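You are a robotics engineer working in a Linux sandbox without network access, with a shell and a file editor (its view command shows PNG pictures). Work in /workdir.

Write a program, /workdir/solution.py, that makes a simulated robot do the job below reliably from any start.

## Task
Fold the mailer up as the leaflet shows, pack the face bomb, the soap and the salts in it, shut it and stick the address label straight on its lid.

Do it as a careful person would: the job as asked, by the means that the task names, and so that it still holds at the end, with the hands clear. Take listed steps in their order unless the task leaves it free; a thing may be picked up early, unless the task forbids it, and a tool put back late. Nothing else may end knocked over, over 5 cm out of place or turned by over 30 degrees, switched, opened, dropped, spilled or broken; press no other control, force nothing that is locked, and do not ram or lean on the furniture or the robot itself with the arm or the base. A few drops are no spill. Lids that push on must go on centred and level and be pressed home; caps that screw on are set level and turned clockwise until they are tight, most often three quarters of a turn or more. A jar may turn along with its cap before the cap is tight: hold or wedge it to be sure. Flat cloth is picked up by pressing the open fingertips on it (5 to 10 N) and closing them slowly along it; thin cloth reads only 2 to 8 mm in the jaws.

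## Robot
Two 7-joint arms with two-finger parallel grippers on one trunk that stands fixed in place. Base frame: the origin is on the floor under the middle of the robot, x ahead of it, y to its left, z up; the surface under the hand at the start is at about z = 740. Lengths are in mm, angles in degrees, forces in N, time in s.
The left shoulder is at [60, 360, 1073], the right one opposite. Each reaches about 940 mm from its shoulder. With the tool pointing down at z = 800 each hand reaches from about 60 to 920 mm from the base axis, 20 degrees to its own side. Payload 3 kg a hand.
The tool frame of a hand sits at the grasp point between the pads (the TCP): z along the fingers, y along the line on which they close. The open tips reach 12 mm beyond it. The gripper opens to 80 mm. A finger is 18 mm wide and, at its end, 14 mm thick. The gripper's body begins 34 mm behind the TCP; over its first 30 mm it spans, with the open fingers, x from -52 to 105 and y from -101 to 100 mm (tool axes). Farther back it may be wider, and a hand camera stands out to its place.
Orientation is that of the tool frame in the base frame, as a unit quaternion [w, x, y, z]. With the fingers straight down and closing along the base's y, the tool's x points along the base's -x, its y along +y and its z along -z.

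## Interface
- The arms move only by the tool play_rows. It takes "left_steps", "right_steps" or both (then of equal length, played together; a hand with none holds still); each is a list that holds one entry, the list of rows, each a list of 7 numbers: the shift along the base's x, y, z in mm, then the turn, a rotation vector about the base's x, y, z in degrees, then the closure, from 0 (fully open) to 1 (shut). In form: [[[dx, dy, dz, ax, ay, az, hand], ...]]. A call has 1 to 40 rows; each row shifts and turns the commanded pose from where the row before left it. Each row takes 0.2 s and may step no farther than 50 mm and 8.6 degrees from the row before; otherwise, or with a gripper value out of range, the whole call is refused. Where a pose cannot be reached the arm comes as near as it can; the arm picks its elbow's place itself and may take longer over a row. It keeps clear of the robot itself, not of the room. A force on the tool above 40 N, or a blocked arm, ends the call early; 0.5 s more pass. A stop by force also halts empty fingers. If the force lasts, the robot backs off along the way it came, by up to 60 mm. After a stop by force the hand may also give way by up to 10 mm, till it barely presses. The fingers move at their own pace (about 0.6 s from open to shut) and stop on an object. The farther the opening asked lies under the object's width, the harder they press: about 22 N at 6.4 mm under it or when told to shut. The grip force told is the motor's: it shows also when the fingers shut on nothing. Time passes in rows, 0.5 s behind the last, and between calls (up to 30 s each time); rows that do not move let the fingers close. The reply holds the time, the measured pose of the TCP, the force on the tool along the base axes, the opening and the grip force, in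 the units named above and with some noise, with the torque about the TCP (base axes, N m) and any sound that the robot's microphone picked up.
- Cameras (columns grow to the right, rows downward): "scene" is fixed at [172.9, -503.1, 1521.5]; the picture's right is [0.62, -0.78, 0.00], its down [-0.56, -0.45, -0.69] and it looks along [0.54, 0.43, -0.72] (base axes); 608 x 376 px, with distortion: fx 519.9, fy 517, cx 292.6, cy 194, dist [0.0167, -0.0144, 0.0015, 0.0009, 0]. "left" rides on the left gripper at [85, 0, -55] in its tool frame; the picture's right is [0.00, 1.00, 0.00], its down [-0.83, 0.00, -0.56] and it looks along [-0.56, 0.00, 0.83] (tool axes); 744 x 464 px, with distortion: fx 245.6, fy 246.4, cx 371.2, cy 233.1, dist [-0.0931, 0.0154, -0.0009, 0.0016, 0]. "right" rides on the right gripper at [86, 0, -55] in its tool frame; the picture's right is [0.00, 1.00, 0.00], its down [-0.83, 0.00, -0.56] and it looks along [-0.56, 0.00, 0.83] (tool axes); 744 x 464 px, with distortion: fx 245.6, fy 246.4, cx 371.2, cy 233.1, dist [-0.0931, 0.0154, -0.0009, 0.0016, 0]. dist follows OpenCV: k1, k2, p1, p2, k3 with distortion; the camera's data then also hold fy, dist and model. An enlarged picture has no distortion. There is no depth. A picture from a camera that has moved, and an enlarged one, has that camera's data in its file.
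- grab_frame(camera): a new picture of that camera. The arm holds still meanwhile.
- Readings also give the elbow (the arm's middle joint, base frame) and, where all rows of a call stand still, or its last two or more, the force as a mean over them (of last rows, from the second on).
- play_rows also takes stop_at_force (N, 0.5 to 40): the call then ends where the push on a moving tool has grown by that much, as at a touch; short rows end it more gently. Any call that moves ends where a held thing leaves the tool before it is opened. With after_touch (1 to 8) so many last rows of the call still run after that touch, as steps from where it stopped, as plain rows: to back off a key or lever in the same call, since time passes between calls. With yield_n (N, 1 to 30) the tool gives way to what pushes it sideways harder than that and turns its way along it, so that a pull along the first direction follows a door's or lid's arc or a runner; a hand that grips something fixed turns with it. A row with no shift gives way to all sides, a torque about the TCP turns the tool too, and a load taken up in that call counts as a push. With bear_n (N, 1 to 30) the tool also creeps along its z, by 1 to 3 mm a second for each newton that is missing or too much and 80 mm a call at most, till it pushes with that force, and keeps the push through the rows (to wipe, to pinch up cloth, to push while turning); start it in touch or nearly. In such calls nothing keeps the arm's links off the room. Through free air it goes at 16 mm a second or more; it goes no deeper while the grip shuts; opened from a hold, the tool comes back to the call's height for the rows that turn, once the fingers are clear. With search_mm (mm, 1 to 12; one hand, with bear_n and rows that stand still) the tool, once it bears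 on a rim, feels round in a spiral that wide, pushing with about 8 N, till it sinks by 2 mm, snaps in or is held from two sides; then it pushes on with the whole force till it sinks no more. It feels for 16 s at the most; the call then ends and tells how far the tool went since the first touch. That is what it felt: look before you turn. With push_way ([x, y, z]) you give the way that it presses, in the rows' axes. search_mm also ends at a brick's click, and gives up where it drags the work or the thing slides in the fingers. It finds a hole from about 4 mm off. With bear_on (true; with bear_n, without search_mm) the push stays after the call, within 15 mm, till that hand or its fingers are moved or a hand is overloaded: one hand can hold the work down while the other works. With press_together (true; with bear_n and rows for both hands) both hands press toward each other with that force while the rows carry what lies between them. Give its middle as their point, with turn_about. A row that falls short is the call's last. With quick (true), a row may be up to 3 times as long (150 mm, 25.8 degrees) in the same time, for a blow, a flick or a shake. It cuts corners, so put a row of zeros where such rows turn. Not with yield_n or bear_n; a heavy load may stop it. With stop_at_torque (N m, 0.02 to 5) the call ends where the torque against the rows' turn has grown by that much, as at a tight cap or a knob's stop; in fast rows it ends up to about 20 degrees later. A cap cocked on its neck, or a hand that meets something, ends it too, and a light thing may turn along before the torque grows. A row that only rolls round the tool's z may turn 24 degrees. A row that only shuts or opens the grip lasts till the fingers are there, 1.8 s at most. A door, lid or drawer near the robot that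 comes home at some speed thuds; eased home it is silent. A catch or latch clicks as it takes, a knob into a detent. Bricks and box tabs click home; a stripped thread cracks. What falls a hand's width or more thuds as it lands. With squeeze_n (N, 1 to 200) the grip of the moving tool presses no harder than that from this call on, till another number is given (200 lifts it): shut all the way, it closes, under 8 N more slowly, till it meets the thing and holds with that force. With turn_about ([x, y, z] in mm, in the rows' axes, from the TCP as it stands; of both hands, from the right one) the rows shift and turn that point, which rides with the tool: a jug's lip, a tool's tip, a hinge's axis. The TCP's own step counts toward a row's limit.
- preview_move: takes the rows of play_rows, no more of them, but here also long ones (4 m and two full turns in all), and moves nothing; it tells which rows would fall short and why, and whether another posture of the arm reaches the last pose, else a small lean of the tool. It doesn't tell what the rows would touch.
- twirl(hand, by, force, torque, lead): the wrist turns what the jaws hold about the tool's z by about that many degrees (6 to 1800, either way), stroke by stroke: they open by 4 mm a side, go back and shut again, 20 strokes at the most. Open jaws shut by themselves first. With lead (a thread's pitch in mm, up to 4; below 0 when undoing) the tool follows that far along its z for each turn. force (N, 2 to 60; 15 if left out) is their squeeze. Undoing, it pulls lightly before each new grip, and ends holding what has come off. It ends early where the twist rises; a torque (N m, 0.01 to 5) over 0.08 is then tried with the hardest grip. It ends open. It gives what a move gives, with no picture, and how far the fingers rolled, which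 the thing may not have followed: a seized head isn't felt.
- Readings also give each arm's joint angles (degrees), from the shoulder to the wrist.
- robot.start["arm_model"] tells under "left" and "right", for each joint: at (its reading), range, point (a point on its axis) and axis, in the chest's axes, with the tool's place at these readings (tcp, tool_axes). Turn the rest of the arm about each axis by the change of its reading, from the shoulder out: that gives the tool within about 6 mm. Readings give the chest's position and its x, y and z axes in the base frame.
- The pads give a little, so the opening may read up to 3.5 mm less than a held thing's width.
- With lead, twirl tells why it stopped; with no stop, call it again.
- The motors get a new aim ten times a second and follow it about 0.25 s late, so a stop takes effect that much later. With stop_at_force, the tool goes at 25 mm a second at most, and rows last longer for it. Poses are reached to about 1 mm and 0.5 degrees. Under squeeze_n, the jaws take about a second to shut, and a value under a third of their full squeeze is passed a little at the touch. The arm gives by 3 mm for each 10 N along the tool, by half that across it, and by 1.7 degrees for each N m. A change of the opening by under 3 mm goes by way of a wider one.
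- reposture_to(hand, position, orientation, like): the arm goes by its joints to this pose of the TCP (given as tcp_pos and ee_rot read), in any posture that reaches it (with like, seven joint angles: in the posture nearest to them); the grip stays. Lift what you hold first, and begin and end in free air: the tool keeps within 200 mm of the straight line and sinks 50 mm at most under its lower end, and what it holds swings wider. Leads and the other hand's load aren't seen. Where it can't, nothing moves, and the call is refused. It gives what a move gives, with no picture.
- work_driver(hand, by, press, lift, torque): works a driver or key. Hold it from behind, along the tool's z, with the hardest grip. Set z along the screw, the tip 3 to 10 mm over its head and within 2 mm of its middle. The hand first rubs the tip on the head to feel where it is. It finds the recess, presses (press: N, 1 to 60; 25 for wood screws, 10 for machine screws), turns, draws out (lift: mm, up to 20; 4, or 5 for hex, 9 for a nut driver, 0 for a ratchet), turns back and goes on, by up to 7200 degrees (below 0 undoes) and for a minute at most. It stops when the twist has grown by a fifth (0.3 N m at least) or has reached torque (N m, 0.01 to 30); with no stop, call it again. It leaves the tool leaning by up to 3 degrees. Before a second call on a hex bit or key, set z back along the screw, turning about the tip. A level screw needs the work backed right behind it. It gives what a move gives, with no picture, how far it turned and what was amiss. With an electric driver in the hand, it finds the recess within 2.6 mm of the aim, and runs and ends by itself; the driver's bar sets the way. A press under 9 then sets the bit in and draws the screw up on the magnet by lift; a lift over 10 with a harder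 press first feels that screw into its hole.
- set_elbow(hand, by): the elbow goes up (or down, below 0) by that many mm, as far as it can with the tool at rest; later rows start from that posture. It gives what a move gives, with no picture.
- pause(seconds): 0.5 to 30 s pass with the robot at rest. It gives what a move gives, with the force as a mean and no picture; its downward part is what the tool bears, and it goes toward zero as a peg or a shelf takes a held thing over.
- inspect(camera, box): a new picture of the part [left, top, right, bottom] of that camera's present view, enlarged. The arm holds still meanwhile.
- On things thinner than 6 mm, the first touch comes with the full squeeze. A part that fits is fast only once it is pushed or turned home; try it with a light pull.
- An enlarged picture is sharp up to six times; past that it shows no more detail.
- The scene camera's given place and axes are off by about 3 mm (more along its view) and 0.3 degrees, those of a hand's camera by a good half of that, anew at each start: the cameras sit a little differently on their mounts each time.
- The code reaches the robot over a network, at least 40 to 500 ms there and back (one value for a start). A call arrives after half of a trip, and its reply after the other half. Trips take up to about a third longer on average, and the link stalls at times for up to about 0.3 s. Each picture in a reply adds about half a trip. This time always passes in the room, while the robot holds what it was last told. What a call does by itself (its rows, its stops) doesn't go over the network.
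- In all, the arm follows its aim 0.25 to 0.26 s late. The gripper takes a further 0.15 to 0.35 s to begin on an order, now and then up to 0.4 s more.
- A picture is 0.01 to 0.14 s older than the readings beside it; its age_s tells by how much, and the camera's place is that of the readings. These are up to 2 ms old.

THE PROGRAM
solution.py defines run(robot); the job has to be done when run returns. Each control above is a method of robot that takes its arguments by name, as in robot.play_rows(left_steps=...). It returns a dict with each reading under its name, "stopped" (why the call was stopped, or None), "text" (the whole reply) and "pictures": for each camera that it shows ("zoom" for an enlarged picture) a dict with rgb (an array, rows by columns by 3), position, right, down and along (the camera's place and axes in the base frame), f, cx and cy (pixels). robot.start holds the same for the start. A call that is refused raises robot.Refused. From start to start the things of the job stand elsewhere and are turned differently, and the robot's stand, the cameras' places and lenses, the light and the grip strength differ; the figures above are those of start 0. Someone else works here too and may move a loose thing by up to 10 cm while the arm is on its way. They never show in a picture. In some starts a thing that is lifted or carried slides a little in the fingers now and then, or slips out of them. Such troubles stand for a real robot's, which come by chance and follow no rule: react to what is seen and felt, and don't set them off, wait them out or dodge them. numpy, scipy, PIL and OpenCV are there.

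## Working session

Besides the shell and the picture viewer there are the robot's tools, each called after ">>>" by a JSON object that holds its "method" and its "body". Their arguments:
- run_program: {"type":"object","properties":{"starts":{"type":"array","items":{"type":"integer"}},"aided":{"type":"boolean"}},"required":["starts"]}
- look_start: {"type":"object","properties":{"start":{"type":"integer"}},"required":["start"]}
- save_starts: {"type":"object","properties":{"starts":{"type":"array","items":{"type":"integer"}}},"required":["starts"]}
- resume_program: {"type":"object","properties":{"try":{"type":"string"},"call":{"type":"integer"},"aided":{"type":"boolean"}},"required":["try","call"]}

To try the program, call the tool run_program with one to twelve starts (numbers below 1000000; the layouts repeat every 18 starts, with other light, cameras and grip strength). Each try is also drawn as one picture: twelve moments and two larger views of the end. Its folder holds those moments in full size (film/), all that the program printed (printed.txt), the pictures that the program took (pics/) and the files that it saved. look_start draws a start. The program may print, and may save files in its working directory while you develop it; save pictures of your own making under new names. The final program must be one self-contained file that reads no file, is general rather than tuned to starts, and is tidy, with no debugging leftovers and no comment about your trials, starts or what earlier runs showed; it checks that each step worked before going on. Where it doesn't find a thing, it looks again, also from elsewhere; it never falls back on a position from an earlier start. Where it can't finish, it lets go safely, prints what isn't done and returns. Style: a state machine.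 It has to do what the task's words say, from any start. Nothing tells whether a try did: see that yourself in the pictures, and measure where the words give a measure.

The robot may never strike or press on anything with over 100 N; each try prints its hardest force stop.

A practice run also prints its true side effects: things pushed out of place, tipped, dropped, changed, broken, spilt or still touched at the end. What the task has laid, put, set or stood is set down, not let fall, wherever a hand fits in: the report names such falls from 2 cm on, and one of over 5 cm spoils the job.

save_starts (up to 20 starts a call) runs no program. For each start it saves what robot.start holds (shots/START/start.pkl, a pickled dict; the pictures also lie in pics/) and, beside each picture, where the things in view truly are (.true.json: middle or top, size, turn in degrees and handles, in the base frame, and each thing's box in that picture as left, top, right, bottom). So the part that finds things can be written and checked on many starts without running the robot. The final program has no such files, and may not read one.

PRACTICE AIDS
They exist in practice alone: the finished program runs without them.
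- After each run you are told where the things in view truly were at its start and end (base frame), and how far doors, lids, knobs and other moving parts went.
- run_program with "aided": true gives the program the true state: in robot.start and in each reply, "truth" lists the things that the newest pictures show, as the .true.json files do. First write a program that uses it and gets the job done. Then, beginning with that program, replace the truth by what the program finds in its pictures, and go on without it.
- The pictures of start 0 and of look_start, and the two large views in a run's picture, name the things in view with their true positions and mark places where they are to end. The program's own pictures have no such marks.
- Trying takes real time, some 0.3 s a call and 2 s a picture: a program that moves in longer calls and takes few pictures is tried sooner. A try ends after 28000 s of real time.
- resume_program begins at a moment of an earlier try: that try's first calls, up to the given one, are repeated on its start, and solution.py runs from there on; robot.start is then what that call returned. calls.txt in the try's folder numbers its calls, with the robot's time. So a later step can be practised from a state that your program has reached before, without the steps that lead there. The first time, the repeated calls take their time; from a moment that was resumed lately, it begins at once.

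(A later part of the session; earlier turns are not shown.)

```bash
cd /workdir; cat src/s1_geometry.py src/s2_vision.py
```

```text
"""Fold a mailer, pack three goods in it, shut it and stick the address label on its lid.

Lengths are in mm, angles in degrees, forces in N. Places on the mailer are given as (u, v, z):
from the middle of its base toward its right wall, toward its lid, and up from the table.
"""
import re
from collections import namedtuple
from itertools import product

import cv2
import numpy as np
from scipy.optimize import least_squares
from scipy.spatial.transform import Rotation

L, R = "left", "right"
HANDS = (L, R)
OTHER = {L: R, R: L}
SIDE = {L: -1, R: 1}
TABLE = 740.0
SHOULDER = {L: (60.0, 360.0), R: (60.0, -360.0)}

# Points on the end of the fingers, in tool axes. The toe is on the camera's side.
TIP, TOE, HEEL = (0, 0, 12.2), (8.7, 0, 12.2), (-8.7, 0, 12.2)
FINGER = 14.0


class Trouble(Exception):
    """A step did not go as planned."""


# ------------------------------------------------------------------------------ geometry

def vec(*values):
    return np.array(values, float)


def sin(angle):
    return np.sin(np.radians(angle))


def cos(angle):
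    return np.cos(np.radians(angle))


def bearing(x, y):
    return np.degrees(np.arctan2(y, x))


def wrap(angle, period=360):
    return (angle + period / 2) % period - period / 2


def unit(vectors):
    return vectors / (np.linalg.norm(vectors, axis=-1, keepdims=True) + 1e-9)


def dot(a, b):
    return (a * b).sum(-1)


X, Y, Z = np.eye(3)


def rot(axis, angle=1.0):
    return cv2.Rodrigues(np.radians(angle) * np.asarray(axis, float))[0]


def turn_between(a, b):
    """The rotation vector, in degrees, from pose a to pose b."""
    return np.degrees(Rotation.from_matrix(b.axes @ a.axes.T).as_rotvec())


def rectangle(u0, u1, v0, v1):
    return [(u0, v0), (u1, v0), (u1, v1), (u0, v1)]


class Pose(namedtuple("Pose", "place axes width")):
    """Where a hand's TCP is, how the tool is turned and how far the jaws are open."""

    def by(self, shift):
        return self._replace(place=self.place + shift)

    def up(self, height):
        return self.by(height * Z)

    def grip(self, width):
        return self._replace(width=width)

    def turned(self, about, axis, angle):
        turn = rot(axis, angle)
        return Pose(about + turn @ (self.place - about), turn @ self.axes, self.width)

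    def point(self, local):
        return np.asarray(local) @ self.axes.T + self.place


class Frame:
    """Level axes on the table. With side -1, all that is given in them is mirrored in u."""

    def __init__(self, x, y, yaw, side=1):
        self.origin, self.yaw, self.side = vec(x, y, TABLE), yaw, side
        self.axes = rot(Z, yaw)

    def shift(self, u, v, z=0):
        return self.axes @ vec(self.side * u, v, z)

    def point(self, u, v, z=0):
        return self.origin + self.shift(u, v, z)

    def local(self, point):
        return (point - self.origin) @ self.axes

    def __call__(self, u, v, z, head=-90, pitch=0, roll=0, width=0, at=TIP):
        """The pose that brings the tool's point `at` to (u, v, z).

        head is the side that the camera is on, counted from +u. pitch leans the wrist toward
        the camera, roll toward the side 90 degrees anticlockwise from it.
        """
        if self.side < 0:
            head, roll, at = 180 - head, -roll, vec(1, -1, 1) * at
        axes = rot(Z, self.yaw + head) @ rot(Y, pitch) @ rot(X, 180 - roll)
        return Pose(self.point(u, v, z) - axes @ vec(*at), axes, width)


ROOM = Frame(0, 0, 0)


def hand_parts(width):
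    """The corners of the convex parts of a hand, in tool axes."""
    ring = [(55 * cos(a), 55 * sin(a), z) for a in range(0, 360, 45) for z in (-110, -270)]
    parts = [product((-22, 22), (-101, 101), (-34, -100)), product((-52, -30), (-17, 17), (-45, -80)),
             product((80, 112), (-13, 13), (-52, -82)), ring]
    finger = ((0, 12.2), (FINGER, 12.2), (26, -34), (0, -34))
    parts += [[(x, side * (width / 2 + y), z) for x in (-9, 9) for y, z in finger] for side in (-1, 1)]
    return [vec(*part) for part in parts]


# ------------------------------------------------------------------------------ the mailer

# A panel hangs on its parent by a crease that lies `at` along `out` in the flat blank.
Panel = namedtuple("Panel", "parent out at outline")
CARD = 3.0
LID_HINGE, LID_LENGTH = vec(54, 59.5), 104.5


def cut_blank():
    """The mailer's panels, each with its outline in the flat blank, anticlockwise."""
    def mirrored(outline, su, sv=1):
        return [(su * u, sv * v) for u, v in outline][::su * sv]

    flap = [(82.5, 216.5), (82.5, 248), (77, 262), (62.5, 268)]
    ear = [(95, 57), (141, 57), (145, 61), (144.5, 94), (119, 108), (95, 110)]
    wing = [(87, 115), (95, 116), (103, 119), (111, 125), (120, 134), (129, 147), (136, 159),
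            (136, 193), (87, 210)]
    inner = [(163, -51.5), (219, -48.3), (219, 48.3), (163, 51.5)]
    panels = {"base": Panel(None, None, 0, rectangle(-98.2, 98.2, -54, 54)),
              "front wall": Panel("base", -Y, 54, rectangle(-95, 95, -112, -54)),
              "back wall": Panel("base", Y, 54, rectangle(-95, 95, 54, 112)),
              "lid": Panel("back wall", Y, 112, rectangle(-87, 87, 112, 216.5)),
              "flap": Panel("lid", Y, 216.5, flap + mirrored(flap, -1))}
    for name, side in SIDE.items():
        for part, parent, at, outline in (
                ("front ear", "front wall", 95, mirrored(ear, 1, -1)),
                ("back ear", "back wall", 95, ear),
                ("wing", "lid", 87, wing),
                ("outer wall", "base", 98.2, rectangle(98.2, 156.2, -55.5, 55.5)),
                ("wall top", name + " outer wall", 156.2, rectangle(156.2, 163, -51.5, 51.5)),
                ("inner wall", name + " wall top", 163, inner)):
            panels[f"{name} {part}"] = Panel(parent, side * X, at, mirrored(outline, side))
    return panels


PANELS = cut_blank()
NAMES = list(PANELS)
SPOT = ("x", "y", "yaw")


def borders(outline):
    """The outward normals of a convex outline's sides, and their distances from the origin."""
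    corners = vec(*outline)
    normals = unit((np.roll(corners, -1, 0) - corners) @ [[0, -1], [1, 0]])
    return normals, dot(normals, corners)


BORDERS = [borders(panel.outline) for panel in PANELS.values()]


def outside(border, points):
    """How far points lie outside a convex outline; below 0 within it."""
    return (points[..., :2] @ border[0].T - border[1]).max(-1)


def sample_rims(step=4.0):
    """Points along all cut edges and creases: panel, place, outward normal, whether it is cut."""
    rows = []
    for index, panel in enumerate(PANELS.values()):
        corners = vec(*panel.outline)
        for a, b, normal in zip(corners, np.roll(corners, -1, 0), BORDERS[index][0]):
            count = int(np.linalg.norm(b - a) / step)
            for place in (a + (b - a) * (k + 0.5) / count for k in range(count)):
                joins = [i for i, border in enumerate(BORDERS) if outside(border, place + normal / 2) < 0]
                if not joins or joins[0] < index:
                    rows.append((index, (*place, 0), (*normal, 0), not joins))
    return [np.array(column) for column in zip(*rows)]


RIM_PANEL, RIM_PLACE, RIM_NORMAL, RIM_CUT = sample_rims()


class Mailer(dict):
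    """The mailer's place (x, y, yaw) and the angle of each crease, by its panel's name."""

    def __missing__(self, name):
        return 0.0

    def changed(self, values):
        return Mailer({**self, **dict(values)})

    def spot(self):
        return vec(*(self[key] for key in SPOT))

    def frame(self, hand=R):
        """Its axes, mirrored for the left hand, so that +u is on that hand's side."""
        return Frame(*self.spot(), SIDE[hand])

    def panels(self):
        """For each panel, the turn and the shift that take it from the flat blank into the room."""
        frame = self.frame()
        placed = {"base": (frame.axes, frame.point(0, 0, CARD / 2))}
        for name in NAMES[1:]:
            parent, out, at, _ = PANELS[name]
            turn, shift = placed[parent]
            folded = turn @ rot((out[1], -out[0], 0), self[name])
            placed[name] = folded, shift + (turn - folded) @ out * at
        return [np.array(column) for column in zip(*placed.values())]

    def point(self, name, u, v):
        """Where a panel's point (u, v) of the flat blank is now, in the mailer's axes."""
        turn, shift = (column[NAMES.index(name)] for column in self.panels())
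        return self.frame().local(turn @ vec(u, v, 0) + shift)


# ------------------------------------------------------------------------------ seeing

class View:
    """A picture with its camera. mount corrects the camera: a shift and a turn in its own axes."""

    def __init__(self, picture, mount, hands=()):
        self.picture, self.mount = picture, mount
        self.focus = vec(picture["f"], picture.get("fy", picture["f"]))
        self.middle = vec(picture["cx"], picture["cy"])
        self.lens = vec(*picture.get("dist", np.zeros(5)))
        rgb = cv2.GaussianBlur(np.float32(picture["rgb"]), (0, 0), 0.7)
        dull = rgb[(rgb.min(2) > 0.75 * rgb.max(2)) & (rgb.min(2) > 50)]
        cast = np.median(dull / dull.mean(1, keepdims=True), 0) if len(dull) else np.ones(3)
        self.rgb = rgb / np.float32(cast)
        red, green, blue = self.rgb.transpose(2, 0, 1)
        self.light = self.rgb.mean(2)
        self.pink = red - green + np.minimum(blue - green, 2 * (red - blue)) / 2
        self.hidden = np.zeros_like(self.light)
        for pose in hands:
            for part in hand_parts(pose.width):
                self.hide(pose.point(part))

    def tint(self, hue, saturation):
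        """From 0 to 1, how far each pixel has a colour."""
        hsv = cv2.cvtColor(self.rgb, cv2.COLOR_RGB2HSV)
        fits = (np.abs(wrap(hsv[..., 0] - hue)) < 24) & (hsv[..., 2] > 35)
        return np.clip(2.5 * hsv[..., 1] / saturation - 0.75, 0, 1) * fits

    def darker(self, share):
        """From 0 to 1, how far each pixel has less than this share of the table's light."""
        return np.clip(0.5 + 4 * (share - self.light / np.percentile(self.light, 88)), 0, 1)

    def camera(self):
        """The camera's place, and its axes as columns."""
        axes = vec(*(self.picture[key] for key in ("right", "down", "along"))).T
        return self.picture["position"] + axes @ self.mount[:3], axes @ rot(self.mount[3:])

    def project(self, points):
        """Pixels of points; far outside the picture for those that are out of sight."""
        eye, axes = self.camera()
        local = (points - eye) @ axes
        x, y = np.moveaxis(local[..., :2] / np.maximum(local[..., 2:], 1), -1, 0)
        k1, k2, p1, p2, k3 = self.lens
        r2 = np.minimum(x * x + y * y, 6)
        radial = 1 + r2 * (k1 + r2 * (k2 + r2 * k3)) + (r2 < 6) * 2 * (p1 * y + p2 * x)
        return np.stack([x * radial + p2 * r2, y * radial + p1 * r2], -1) * self.focus + self.middle

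    def hide(self, corners):
        """Mark what a convex body covers as not to be trusted."""
        eye, axes = self.camera()
        share = np.linspace(0, 1, 5)[:, None, None, None]
        points = (corners * share + corners[:, None] * (1 - share)).reshape(-1, 3)
        points = points[unit(points - eye) @ axes[:, 2] > 0.3]
        if len(points) and np.linalg.norm(corners.mean(0) - eye) > 40:
            hull = cv2.convexHull(np.int32(self.project(points)))
            cv2.fillConvexPoly(self.hidden, hull, 1)
            cv2.polylines(self.hidden, [hull], True, 1, 7)

    @staticmethod
    def sample(image, pixels, beyond=0):
        return cv2.remap(image, np.float32(pixels), None, cv2.INTER_LINEAR, borderValue=beyond)


# How a thing looks from above at some height, within a window (half its width and length). Each
# patch is an outline and how much of the colour it has. After `period` it looks the same again.
Looks = namedtuple("Looks", "colour height window period patches")


def disc(radius):
    return [(radius * cos(a), radius * sin(a)) for a in range(0, 360, 10)]


def coloured(hue, saturation):
    return lambda view: view.tint(hue, saturation)


def slate(view):
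    return np.maximum(view.tint(216, 0.15) * view.darker(0.65), view.darker(0.3))


LABEL_OUTLINE, FEEDER_OUTLINE = rectangle(-30, 30, -40, 40), rectangle(-60, 60, -17, 101)
TRAY_OUTLINE = rectangle(-130, 130, -58, 58)
BLANK = Looks(coloured(336, 0.23), CARD, (245, 290), 360, [(panel.outline, 1) for panel in PANELS.values()])
FEEDER = Looks(slate, 75, (80, 120), 360, [(FEEDER_OUTLINE, 1), (LABEL_OUTLINE, 0)])
STUCK_LABEL = Looks(BLANK.colour, 62, (42, 48), 180, [(rectangle(-50, 50, -50, 50), 1), (LABEL_OUTLINE, 0)])
GOODS = {"face bomb": Looks(coloured(46, 0.5), 10, (34, 34), 1, [(disc(23), 1)]),
         "soap": Looks(coloured(260, 0.27), 22, (32, 32), 1, [(disc(22), 1), (disc(16), 0.4)]),
         "salts": Looks(coloured(142, 0.25), 25, (30, 40), 180, [(rectangle(-20, 20, -30, 30), 1)])}


def locate(view, looks, near, reach, step, yaws):
    """The best match of a thing within `reach` of a place: its score, 1 at most, and its frame."""
    half = int((reach + np.hypot(*looks.window)) / step)
    ticks = np.arange(-half, half + 1) * step
    points = np.stack(np.meshgrid(ticks + near[0], ticks + near[1], TABLE + looks.height), -1)[:, :, 0]
    plan = view.sample(np.float32(looks.colour(view) * (1 - view.hidden)), view.project(points))

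    corner = np.int32(vec(*looks.window) / step)
    model = np.zeros(8 * corner[::-1] + 4, np.float32)
    for outline, value in looks.patches:
        cv2.fillPoly(model, [np.int32((vec(*outline) / step + corner) * 4 + 2)], value)
    model = cv2.resize(model, None, fx=0.25, fy=0.25, interpolation=cv2.INTER_AREA)

    def match(yaw):
        turned = cv2.warpAffine(plan, cv2.getRotationMatrix2D((half, half), float(yaw), 1), plan.shape)
        misfit, _, spot, _ = cv2.minMaxLoc(cv2.matchTemplate(turned, model, cv2.TM_SQDIFF))
        x, y, _ = Frame(*near[:2], yaw).point(*(spot + corner - half) * step)
        return 1 - misfit / (model ** 2).sum(), Frame(x, y, yaw)

    return max(map(match, yaws), key=lambda found: found[0])


def find(views, looks):
    """Roughly where a thing lies in the robot's reach, or None."""
    step, yaws = max(looks.window) ** 0.5 / 3, np.arange(0, looks.period, 6)
    score, frame = max((locate(view, looks, (620, 0), 600, step, yaws) for view in views),
                       key=lambda found: found[0])
    return frame if score > 0.25 else None


def pinpoint(view, looks, rough):
    """Exactly where a thing lies that is seen from straight above, or None."""
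    turns = np.arange(-14, 15) if looks.period > 1 else vec(0)
    score, frame = locate(view, looks, rough.origin, 20, 0.6, rough.yaw + turns)
    return frame if score > 0.25 else None


def rim_points(mailer):
    """All rim points in the room, with their outward normals and those of their panels."""
    turns, shifts = (column[RIM_PANEL] for column in mailer.panels())
    return dot(turns, RIM_PLACE[:, None]) + shifts, dot(turns, RIM_NORMAL[:, None]), turns[:, :, 2]


def first_hit(mailer, eye, rays, margin):
    """How far each ray from the eye runs before it meets each panel; panels by rays."""
    lengths = []
    for turn, shift, border in zip(*mailer.panels(), BORDERS):
        start, way = (eye - shift) @ turn, rays @ turn
        length = -start[2] / (way[:, 2] + 1e-9)
        meets = (length > 0) & (outside(border, start + way * length[:, None]) < margin)
        lengths.append(np.where(meets, length, np.inf))
    return np.array(lengths)


Edges = namedtuple("Edges", "rim offset pixel across found")


def find_edges(view, mailer, reach):
    """Look for the rims that should show, up to `reach` pixels from where the model has them.

    A rim shows as a step in pinkness where it stands against the room. Against another panel,
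    a cut edge shows as a thin line that is not pink.
    """
    eye, _ = view.camera()
    points, outward, face = rim_points(mailer)
    rays, distance = unit(points - eye), np.linalg.norm(points - eye, axis=1)
    aside = unit(np.cross(np.cross(face, outward), rays))
    aside *= np.sign(dot(aside, outward))[:, None]
    hits = first_hit(mailer, eye, rays, 2.0)
    hits[RIM_PANEL, np.arange(len(rays))] = np.inf
    step = np.isinf(first_hit(mailer, eye, unit(points + 5 * aside - eye), 1.5).min(0))
    line = RIM_CUT & ~step & (dot(outward, rays) < -0.55) & (points[:, 2] > TABLE + 8)
    shows = (hits.min(0) > distance - 3) & (line | step & (np.abs(dot(face, rays)) > 0.15))
    near_face = -np.sign(dot(face, rays))[:, None] * face
    offset = np.where(RIM_CUT[:, None], near_face, aside) * step[:, None] * CARD / 2
    pixel = view.project(points + offset)
    along = unit(view.project(points + offset + np.cross(face, outward)) - pixel)
    across = along @ [[0, -1], [1, 0]]
    across *= np.sign(dot(across, view.project(points + offset + aside) - pixel))[:, None]
    rim = np.flatnonzero(shows & (view.sample(view.hidden, pixel[None], 1)[0] < 0.5))
    offset, pixel, along, across, step = (a[rim] for a in (offset, pixel, along, across, step))
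    if not len(rim):
        return Edges(rim, offset, pixel, across, step)

    wide, rows = 7, np.arange(len(rim))
    shifts = np.arange(-2 * reach - wide, 2 * reach + wide + 1) / 2
    grid = pixel[:, None] + across[:, None] * shifts[:, None]
    pink = np.mean([view.sample(view.pink, grid + k * along[:, None]) for k in (-1.5, 0, 1.5)], 0)

    def beside(k, profile=pink):
        return profile[:, wide + k:len(shifts) - wide + k]

    response = np.where(step[:, None], beside(-3) - beside(3),
                        np.minimum(beside(-wide), beside(wide)) - (beside(-1) + beside(1)) / 2)
    best = response.argmax(1)
    inner = beside(-wide)[rows, best]
    found = ((inner > 0.16 * beside(-wide, view.sample(view.light, grid))[rows, best] + 2)
             & (response[rows, best] > np.where(step, 0.4, 0.3) * inner)
             & (best > 0) & (best < 4 * reach))
    return Edges(rim, offset, pixel + across * shifts[wide + best][:, None], across, found)


def agreement(views, mailer, reach=3):
    """Rim points found less half of those missed."""
    found = np.concatenate([find_edges(view, mailer, reach).found for view in views])
    return found.sum() - 0.5 * (~found).sum()


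def share_found(views, mailer, names=NAMES):
    """The share of these panels' rims that shows where the model has it."""
    edges = [find_edges(view, mailer, 3) for view in views]
    panels = [NAMES.index(name) for name in names]
    found = np.concatenate([e.found[np.isin(RIM_PANEL[e.rim], panels)] for e in edges])
    return found.sum() / (len(found) + 2)


def refine(views, mailer, free, mounts=(), reaches=(10, 5, 3)):
    """Fit the named values of the mailer, and the given camera mounts in place, to the views."""
    mount_spread = np.tile((2, 2, 3, 0.2, 0.2, 0.2), len(mounts))
    first = vec(*(mailer[name] for name in free))

    def misfit(values):
        for mount, new in zip(mounts, values[len(free):].reshape(-1, 6)):
            mount[:] = new
        points = rim_points(mailer.changed(zip(free, values)))[0]
        gaps = [dot(view.project(points[e.rim] + e.offset) - e.pixel, e.across)[e.found]
                for view, e in zip(views, edges)]
        return np.concatenate(gaps + [(values[:len(free)] - first) / 10, values[len(free):] / mount_spread])

    values = np.concatenate([first, *mounts])
    for reach in reaches:
        edges = [find_edges(view, mailer, reach) for view in views]
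        values = least_squares(misfit, values, loss="cauchy", f_scale=reach / 4, max_nfev=12).x
        misfit(values)
        mailer = mailer.changed(zip(free, values))
    return mailer


def shadow(view, mailer):
    """The mailer's looks from one camera: its panels as they cover the table."""
    eye, frame, patches = view.camera()[0], mailer.frame(), []
    for turn, shift, panel in zip(*mailer.panels(), PANELS.values()):
        rays = vec(*panel.outline) @ turn[:, :2].T + shift - eye
        points = eye + rays * (TABLE + 30 - eye[2]) / np.minimum(rays[:, 2:], -20)
        patches.append((frame.local(points)[:, :2], 1))
    return BLANK._replace(height=30, patches=patches)


def recognise(views, mailer, names):
    """The mailer as the views show it, with the named creases looked for at any angle."""
    return refine(views, mailer, ["x", "y", "yaw", *names])
```

```bash
cd /workdir; cat src/s3_arms.py src/s4_bench.py src/s6_job.py src/d_spy.py src/d_truth.py src/tv.py ed.py
```

```text
# ------------------------------------------------------------------------------ moving

STIFFNESS = vec(4, 4, 2.6)


class Arms:
    """Moves the hands along ways, and keeps their commanded poses and the latest readings.

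    A way is a list of poses. A number in it sets the speed, in mm/s, from there on.
    """

    def __init__(self, robot):
        self.robot, self.reading, self.clicks = robot, robot.start, 0
        self.aim = {hand: self.pose(hand) for hand in HANDS}
        self.mounts = {camera: np.zeros(6) for camera in (L, R, "scene")}

    def pose(self, hand):
        w, x, y, z = self.reading[f"{hand}_ee_rot"]
        return Pose(vec(*self.reading[f"{hand}_tcp_pos"]), Rotation.from_quat([x, y, z, w]).as_matrix(),
                    self.reading[f"{hand}_width"])

    def force(self, hand):
        return vec(*self.reading.get(f"{hand}_mean force", self.reading[f"{hand}_force"]))

    def view(self, camera):
        picture = self.robot.grab_frame(camera=camera)["pictures"][camera]
        return View(picture, self.mounts[camera], [self.pose(hand) for hand in HANDS])

    def note(self, reply):
        self.reading = reply
        self.clicks += "".join(re.findall("heard:.*", reply["text"])).count("click")
        return reply

    def pause(self, seconds):
        self.note(self.robot.pause(seconds=seconds))

    def adopt(self, hand):
        """The robot has made the measured pose the commanded one."""
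        self.aim[hand] = self.pose(hand).grip(self.aim[hand].width)

    def rows(self, hand, way, speed, spin):
        """The pose at the end of each row of a way."""
        last, poses = self.aim[hand], []
        for goal in way:
            if not isinstance(goal, Pose):
                speed = goal
                continue
            shift, turn = goal.place - last.place, turn_between(last, goal)
            count = max(1, int(np.ceil(max(np.linalg.norm(shift) / speed, np.linalg.norm(turn) / spin) / 0.2)))
            poses += [Pose(last.place + shift * share, rot(turn, share) @ last.axes, goal.width)
                      for share in np.arange(1, count + 1) / count]
            last = goal
        return poses

    def steps(self, poses):
        """The robot's arguments for rows that end at these poses."""
        def step(a, b):
            return vec(*(b.place - a.place), *turn_between(a, b), np.clip(1 - b.width / 80, 0, 1)).tolist()

        return {f"{hand}_steps": [list(map(step, [self.aim[hand], *way], way))] for hand, way in poses.items()}

    def move(self, hand, *way, **options):
        return self.move_both({hand: way}, **options)

    def move_both(self, ways, speed=240, spin=42, rest=0, patience=2.0, **options):
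        """Follow the ways together, then stand for `rest` rows. False if a wanted touch ended it.

        After a jolt both hands take up their poses again and go on, as long as patience lasts.
        """
        rows = {hand: self.rows(hand, way, speed, spin) for hand, way in ways.items()}
        count, done = max(map(len, rows.values())) + rest, 0
        rows = {hand: way + way[-1:] * (count - len(way)) for hand, way in rows.items()}
        while done < count:
            part = {hand: way[done:done + 40] for hand, way in rows.items()}
            reply = self.note(self.robot.play_rows(**self.steps(part), **options))
            self.aim.update({hand: way[-1] for hand, way in part.items()})
            if reply["stopped"]:
                still = {hand: [self.aim[hand]] for hand in HANDS if hand not in ways}
                for hand in HANDS:
                    self.adopt(hand)
                if "as was asked" in reply["stopped"]:
                    return False
                row = re.search(r"row (\d+)", reply["stopped"])
                patience -= 0.25 if "held thing" in reply["stopped"] else 1.5
                if not row or patience < 0:
                    raise Trouble(reply["stopped"])
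                done = max(0, done + int(row[1]) - 3)
                if still:
                    self.move_both(still, speed=12, rest=1, patience=patience)
                self.move_both({hand: [rows[hand][done]] for hand in rows}, speed=30, patience=patience)
                continue
            short = [hand for hand in ways if f"{hand} hand out of reach" in reply["text"]]
            for hand in short:
                self.adopt(hand)
            if short:
                raise Trouble(f"the {short[0]} hand cannot reach")
            done += 40
        return True

    def can_reach(self, ways):
        return "fall short" not in self.robot.preview_move(**self.steps(ways))["text"]

    def press(self, hand, pose, force, brace=0):
        """Bear down at a pose, and lean sideways with `brace` against what the other hand will do."""
        self.move(hand, pose.up(4), 10, pose.up(-5), rest=2)
        for braced in (0, 1, 1, 1):
            excess = self.force(hand) - force * Z - braced * brace
            if braced and np.abs(excess).max() < 1.5:
                break
            self.move(hand, 8, self.aim[hand].by(excess / STIFFNESS), rest=2)

    def ease(self, hand, *way):
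        """Take the load off a hand slowly, then go on."""
        slack = self.aim[hand].by(self.force(hand) / STIFFNESS)
        self.move(hand, 12, slack, slack.up(4), 240, *way)

    def park(self, poses):
        """Take hands to poses in free air, and unwind a wrist that has flipped."""
        for hand, pose in poses.items():
            *_, twist, bend, roll = self.reading[f"{hand}_joint angles"]
            if bend < 12 or abs(twist) > 90:
                x, y, z, w = Rotation.from_matrix(pose.axes).as_quat().tolist()
                like = [10, 10, 5, 130, 0, 50, float(np.clip(roll + twist, -200, 110))]
                reply = self.note(self.robot.reposture_to(hand=hand, position=pose.place.tolist(),
                                                          orientation=[w, x, y, z], like=like))
                self.aim[hand] = pose.grip(self.aim[hand].width)
                if reply["stopped"]:
                    self.adopt(hand)
                    raise Trouble(reply["stopped"])
        self.move_both({hand: [pose] for hand, pose in poses.items()})
# ------------------------------------------------------------------------------ the workbench

BLANK_MIDDLE = (0, 45)
# Where the right hand comes lower than the feeder's top while it folds the ears.
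EAR_ROOM = vec((240, -130, 0), (262, -80, 0), (280, -35, 0), (295, 10, 0), (295, 55, 0), (260, 90, 0),
               (230, 130, 0))


class Bench:
    """What is known of the things on the table, and which hand holds the mailer."""

    def __init__(self, robot):
        self.arms = Arms(robot)
        self.mailer = self.feeder = self.tray = None
        self.goods = {}
        self.hold, self.way_out = None, []

    def scan(self, wanted):
        """Look over the table, from ever more places, until all wanted things are found."""
        views = []
        for stage in (((600, 360), (600, 160)), ((480, 260),), ((720, 260),), ((520, 480),)):
            for x, y in stage:
                self.arms.move_both({hand: [ROOM(x, -SIDE[hand] * y, 300, 180, -15)] for hand in HANDS})
                views += map(self.arms.view, HANDS)
            found = {name: find(views, looks) for name, looks in wanted.items()}
            if all(found.values()):
                return found, views
        raise Trouble("cannot find the " + ", ".join(name for name in found if not found[name]))

    def look_down(self, hand, looks, rough, head=180, height=130):
        """Find a thing exactly, with the camera as nearly above it as the arm reaches."""
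        shoulder = vec(*SHOULDER[hand])
        out = rough.origin[:2] - shoulder - 70 * vec(cos(head), sin(head))
        x, y = shoulder + unit(out) * min(np.linalg.norm(out), 740)
        self.arms.move(hand, ROOM(x, y, looks.height + height, head, width=80))
        return pinpoint(self.arms.view(hand), looks, rough)

    def look(self, *names):
        """Look at the mailer with the free hands, and measure its place and the named creases."""
        hands = [hand for hand in HANDS if not self.hold or self.hold[0] != hand]
        self.arms.park({hand: self.mailer.frame(hand)(175, -60, 200, -25, -15, width=80) for hand in hands})
        self.measure([self.arms.view(hand) for hand in HANDS], names)

    def measure(self, views, names=()):
        self.mailer = recognise(views, self.mailer, names)

    def expect(self, angles):
        """Note the angles that some creases should have by now, and see how they really stand."""
        self.mailer.update(angles)
        self.look(*angles)

    def crowding(self, more=np.zeros((0, 3))):
        """A function of a spot (x, y, yaw): how much too near the mailer's points come to other things."""
        points = self.mailer.frame().local(rim_points(self.mailer)[0][RIM_CUT][::3])
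        things = ((self.tray, borders(TRAY_OUTLINE), points[points[:, 2] < 30]),
                  (self.feeder, borders(FEEDER_OUTLINE), np.vstack([points[points[:, 2] < 80], more])))

        def at(spot):
            frame = Frame(*spot)
            gaps = [outside(border, thing.local(low @ frame.axes.T + frame.origin)) for thing, border, low in things]
            return np.maximum(18 - np.concatenate(gaps), 0)

        return at

    def better_spot(self, *room):
        """A spot in front of the robot with room to work; None if the present one will do."""
        crowding, here = self.crowding(*room), self.mailer.spot()

        def drawbacks(spot):
            x, y, yaw = spot
            return np.append(crowding(spot) / 3, [(x - 545) / 10, y / 30, (yaw + 93 - 0.08 * y) / 3])

        best = min((least_squares(drawbacks, (545, y, -93)) for y in (-100, 0, 100)), key=lambda fit: fit.cost).x
        best[2] = here[2] + wrap(best[2] - here[2])
        if np.any(np.abs(best - here) > (12, 20, 4)) or crowding(here).max() > crowding(best).max() + 7:
            return best
        return None

    def route(self, goal):
        """Spots that lead the mailer to a goal, clear of the tray and the feeder."""
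        crowding, here = self.crowding(), self.mailer.spot()
        yaws = np.linspace(here[2], goal[2], int(abs(goal[2] - here[2]) / 7) + 4)
        to_middle = vec(*(Frame(0, 0, yaw).shift(*BLANK_MIDDLE)[:2] for yaw in yaws))
        ends = here[:2] + to_middle[0], goal[:2] + to_middle[-1]

        def spots(middles):
            return np.c_[np.vstack([ends[0], middles.reshape(-1, 2), ends[1]]) - to_middle, yaws]

        def drawbacks(middles):
            way = spots(middles)
            return np.append(np.diff(way[:, :2] + to_middle, axis=0) / 3,
                             [np.linalg.norm(crowding(spot), 4) for spot in way])

        return spots(least_squares(drawbacks, np.linspace(*ends, len(yaws))[1:-1].ravel(), max_nfev=12).x)

    def pinch(self, hand, wall, *room):
        """Hold the mailer by its front wall or by the side wall next to this hand."""
        if self.hold == (hand, wall):
            return
        if self.hold:
            self.let_go()
            self.look()
        frame = self.mailer.frame(hand)
        if wall == "front":
            grasp = frame(55, self.mailer.point("front wall", 0, -99)[1], 36, 0, 26, -4, 34)
            way = [frame(190, -70, 130, -20, 20, width=34), frame(65, -72, 100, 0, 26, -4, 34), grasp.up(40)]
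        else:
            grasp = frame(95, -30, 38, -90, 25, width=44)
            way = [frame(190, -25, 120, -70, 20, width=44), grasp.up(45)]
        self.arms.move(hand, *way, 100, grasp, grasp.grip(0), 10, grasp.grip(0).up(-2), rest=2, squeeze_n=200)
        self.hold, self.way_out = (hand, wall), [grasp, *way[::-1]]
        if not 1.5 < self.arms.pose(hand).width < (6 if wall == "front" else 13):
            raise Trouble(f"the {hand} hand has not got hold of the mailer")
        goal = self.better_spot(*room)
        if goal is not None:
            way = [moved(grasp.grip(0), frame, Frame(*spot)) for spot in self.route(goal)]
            self.arms.move(hand, 40, *(pose.up(2) for pose in way), 10, way[-1].up(-2), spin=15, rest=2)
            self.way_out = [moved(pose, frame, Frame(*goal)) for pose in self.way_out]
            self.mailer.update(zip(SPOT, goal))
            self.look()

    def let_go(self):
        """End the hold on the mailer."""
        if self.hold:
            hand, (grasp, above, *away) = self.hold[0], self.way_out
            self.hold = None
            self.arms.move(hand, 10, grasp.grip(0), grasp, 100, above, 240, *away)


def moved(pose, old, new):
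    """A pose that goes along when one frame is moved onto another."""
    return pose.turned(old.origin, Z, new.yaw - old.yaw).by(new.origin - old.origin)
# ------------------------------------------------------------------------------ the state machine

STEPS = {"survey": (survey,),
         "place blank": (place_blank,),
         "front wall": (fold_front_wall,),
         "back crease": (crease_back_wall,),
         "back wall": (fold_back_wall,),
         "right ears": (fold_ears, R),
         "left ears": (fold_ears, L),
         "left wall": (fold_side_wall, L),
         "right wall": (fold_side_wall, R),
         "open lid": (open_lid,),
         **{name: (pack, name) for name in GOODS},
         "left wing": (fold_wing, L),
         "right wing": (fold_wing, R),
         "flap": (fold_flap,),
         "shut lid": (shut_lid,),
         "label": (stick_label,)}
NEXT = dict(zip(STEPS, [*list(STEPS)[1:], "done"]))


class Job(Bench):
    def __init__(self, robot):
        super().__init__(robot)
        self.state = "survey"

    def step(self):
        action, *arguments = STEPS[self.state]
        action(self, *arguments)
        return NEXT[self.state]

    def work(self):
        while self.state != "done":
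            self.state = self.step()


def run(robot):
    Job(robot).work()


# ---------------------------------------------------------------- development shim
import pickle, sys, time, traceback, builtins
RESUME = None; UNTIL = None; LOG = []; STATES = []; JOB = []; COUNT = [0]
def print(*a): LOG.append({'n': COUNT[0], 'say': ' '.join(map(str, a))})
def plain(o):
    if isinstance(o, Mailer): return 'Mailer(%s)' % plain(dict(o))
    if isinstance(o, Frame): return 'Frame(%r,%r,%r,%r)' % (*map(float, o.origin[:2]), float(o.yaw), o.side)
    if isinstance(o, np.ndarray): return 'np.array(%r)' % o.tolist()
    if isinstance(o, dict): return '{' + ','.join(plain(k) + ':' + plain(v) for k, v in o.items() if k not in ('robot', 'reading', 'arms', 'views', 'tries')) + '}'
    if hasattr(o, '_fields'): return type(o).__name__ + '(' + ','.join(map(plain, o)) + ')'
    if isinstance(o, (list, tuple, set)): return type(o).__name__ + '([' + ','.join(map(plain, o)) + '])'
    return repr(o.item() if isinstance(o, np.generic) else o)
class Spy:
    def __init__(s, robot):
        s.robot, s.start, s.Refused = robot, robot.start, robot.Refused; s.keep('start', {}, robot.start)
    def keep(s, name, kw, r):
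        e = {k: v for k, v in r.items() if k not in ('pictures', 'arm_model')}
        e.update(n=COUNT[0], call=name, cpu=time.process_time(), where=[(f.name, f.lineno) for f in traceback.extract_stack()[:-2] if f.filename == plain.__code__.co_filename])
        e['pictures'] = {c: dict(p, rgb=cv2.imencode('.png', np.uint8(p['rgb']))[1].tobytes()) for c, p in (r.get('pictures') or {}).items()}
        if JOB: e['mailer'] = dict(JOB[0].mailer or {}); e['mounts'] = {c: m.copy() for c, m in JOB[0].arms.mounts.items()}
        LOG.append(e)
    def __getattr__(s, name):
        def call(**kw):
            COUNT[0] += 1; r = getattr(s.robot, name)(**kw); s.keep(name, kw, r); return r
        return call
def true_mailer(truth,m):
    T={t['name'][7:].replace('tuck ','').replace('lid wing','wing'):t for t in truth or [] if t['name'].startswith('mailer')}
    m=m.changed({n:t['now'] for n,t in T.items() if 'now' in t})
    if '' in T: m=m.changed({'x':T['']['centre'][0],'y':T['']['centre'][1],'yaw':m['yaw']+wrap(T['']['yaw']-m['yaw'])})
    piv=[n for n in T if 'pivot' in T[n] and 'ear' not in n and 'wing' not in n and (PANELS[n].parent=='base' or PANELS[n].parent in T and PANELS[PANELS[n].parent].parent in list(T)+['base'])]
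    def res(x):
        k=m.changed(zip(('x','y','yaw'),x)); Rs,ts=k.panels()
        r=[(Rs[NAMES.index(n)]@(PANELS[n].out*PANELS[n].at)+ts[NAMES.index(n)]-T[n]['pivot'])[:2] for n in piv]
        return np.concatenate(r+[(x-[m['x'],m['y'],m['yaw']])*(1 if '' in T else .01)])
    return m.changed(zip(('x','y','yaw'),least_squares(res,[m['x'],m['y'],m['yaw']]).x))

TRUTH = False; _measure = Bench.measure
def measure(job, views, names=()):
    LOG.append({'n': COUNT[0], 'measure': len(views), 'names': names, 'before': dict(job.mailer)}); e = LOG[-1]
    if not TRUTH: _measure(job, views, names)
    else: job.mailer = true_mailer([t for e in LOG[-1-len(views):-1] for t in e.get('truth') or []], job.mailer)
    e['after'] = dict(job.mailer)
Bench.measure = measure
class Enough(BaseException): pass
def run(robot):
    if RESUME: COUNT[0] = RESUME['n']
    job = Job(Spy(robot)); JOB.append(job); step = job.step
    def logged():
        STATES.append({'n': COUNT[0], 'state': job.state, 'job': plain(job.__dict__), 'arms': plain(job.arms.__dict__)}); print('==', job.state)
        if job.state == UNTIL: raise Enough()
        return step()
    if RESUME: job.__dict__.update(eval(RESUME['job'])); job.arms.__dict__.update(eval(RESUME['arms']))
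    Job.step = lambda s: logged()
    try: trial(job) if 'trial' in globals() else job.work()
    except Enough: pass
    except Exception: print(traceback.format_exc()[-900:])
    finally: pickle.dump({'log': LOG, 'states': STATES}, open('S.pkl', 'wb'))
def true_mailer(truth,m):
    T={t['name'][7:].replace('tuck ','').replace('lid wing','wing'):t for t in truth or [] if t['name'].startswith('mailer')}
    m=m.changed({n:t['now'] for n,t in T.items() if 'now' in t})
    if '' in T: m=m.changed({'x':T['']['centre'][0],'y':T['']['centre'][1],'yaw':m['yaw']+wrap(T['']['yaw']-m['yaw'])})
    piv=[n for n in T if 'pivot' in T[n] and 'ear' not in n and 'wing' not in n and (PANELS[n].parent=='base' or PANELS[n].parent in T and PANELS[PANELS[n].parent].parent in list(T)+['base'])]
    def res(x):
        k=m.changed(zip(('x','y','yaw'),x)); Rs,ts=k.panels()
        r=[(Rs[NAMES.index(n)]@(PANELS[n].out*PANELS[n].at)+ts[NAMES.index(n)]-T[n]['pivot'])[:2] for n in piv]
        return np.concatenate(r+[(x-[m['x'],m['y'],m['yaw']])*(1 if '' in T else .01)])
    return m.changed(zip(('x','y','yaw'),least_squares(res,[m['x'],m['y'],m['yaw']]).x))
"""dev helpers for vision tests"""
import pickle,glob,time
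for f in('s1_geometry','s2_vision'): exec(open('/workdir/src/%s.py'%f).read())
np.set_printoptions(precision=1,suppress=True,linewidth=170)
exec(open('/workdir/src/d_truth.py').read())
def pose_of(r,h):
    q=r[h+'_ee_rot']; return Pose(vec(*r[h+'_tcp_pos']),Rotation.from_quat([*q[1:],q[0]]).as_matrix(),r[h+'_width'])
def draw(view,m,reach=3,sc=1.5):
    im=cv2.resize(view.picture['rgb'][...,::-1],None,fx=sc,fy=sc,interpolation=cv2.INTER_CUBIC)
    hid=cv2.resize(view.hidden,None,fx=sc,fy=sc)>.5; im[hid]=im[hid]*.7+vec(60,0,0)
    e=find_edges(view,m,reach); P=view.project(rim_points(m)[0][e.rim]+e.offset)
    for p,ok in zip(P,e.found): cv2.circle(im,tuple(np.int32(((p+.5)*sc-.5)*16)),20,(0,255,0) if ok else (255,0,0),-1,cv2.LINE_AA,4)
    return im
def sheet(ims,cols,name='/workdir/pics/m.png'):
    h=max(i.shape[0] for i in ims); w=max(i.shape[1] for i in ims); out=np.zeros((h*-(-len(ims)//cols),w*cols,3),np.uint8)
    for k,i in enumerate(ims): out[k//cols*h:k//cols*h+i.shape[0],k%cols*w:k%cols*w+i.shape[1]]=i
    cv2.imwrite(name,out)
def load(run):
    d=sorted(glob.glob('/workdir/runs/'+(f'{int(run):03d}_*' if '_' not in str(run) else '%03d_start%s'%(int(run.split('_')[0]),run.split('_')[1]))))[0]
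    return pickle.load(open(d+'/S.pkl','rb'))['log']
def views_of(log,mounts=True):
    """call number -> (camera, view, entry)"""
    out={}
    for e in log:
        if 'left_tcp_pos' in e: last=e
        if e.get('call') in('grab_frame','inspect'):
            for c,p in e['pictures'].items():
                out[e['n']]=(c,lambda p=p,c=c,e=e,last=last:View(dict(p,rgb=cv2.imdecode(np.frombuffer(p['rgb'],np.uint8),1)),e['mounts'].get(c,np.zeros(6)).copy()*mounts,[pose_of(last,h) for h in HANDS]),e)
    return out
def things(log,upto=1e9):
    return {t['name']:t for e in log if e['n']<=upto for t in e.get('truth') or []}
import glob
def sub(old,new,count=1):
    hits=[f for f in glob.glob('/workdir/src/s[0-9]*.py') if old in open(f).read()]
    assert len(hits)==1 and (count==0 or open(hits[0]).read().count(old)==count),(old[:70],hits)
    s=open(hits[0]).read().replace(old,new); open(hits[0],'w').write(s)
def between(a,b,new):
    """replace from the start of a up to the start of b (or the file's end)"""
    hits=[f for f in glob.glob('/workdir/src/s[0-9]*.py') if a in open(f).read()]; assert len(hits)==1,(a,hits)
    s=open(hits[0]).read(); assert s.count(a)==1,a; i=s.index(a); j=s.index(b,i+1) if b else len(s); open(hits[0],'w').write(s[:i]+new+s[j:])
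```

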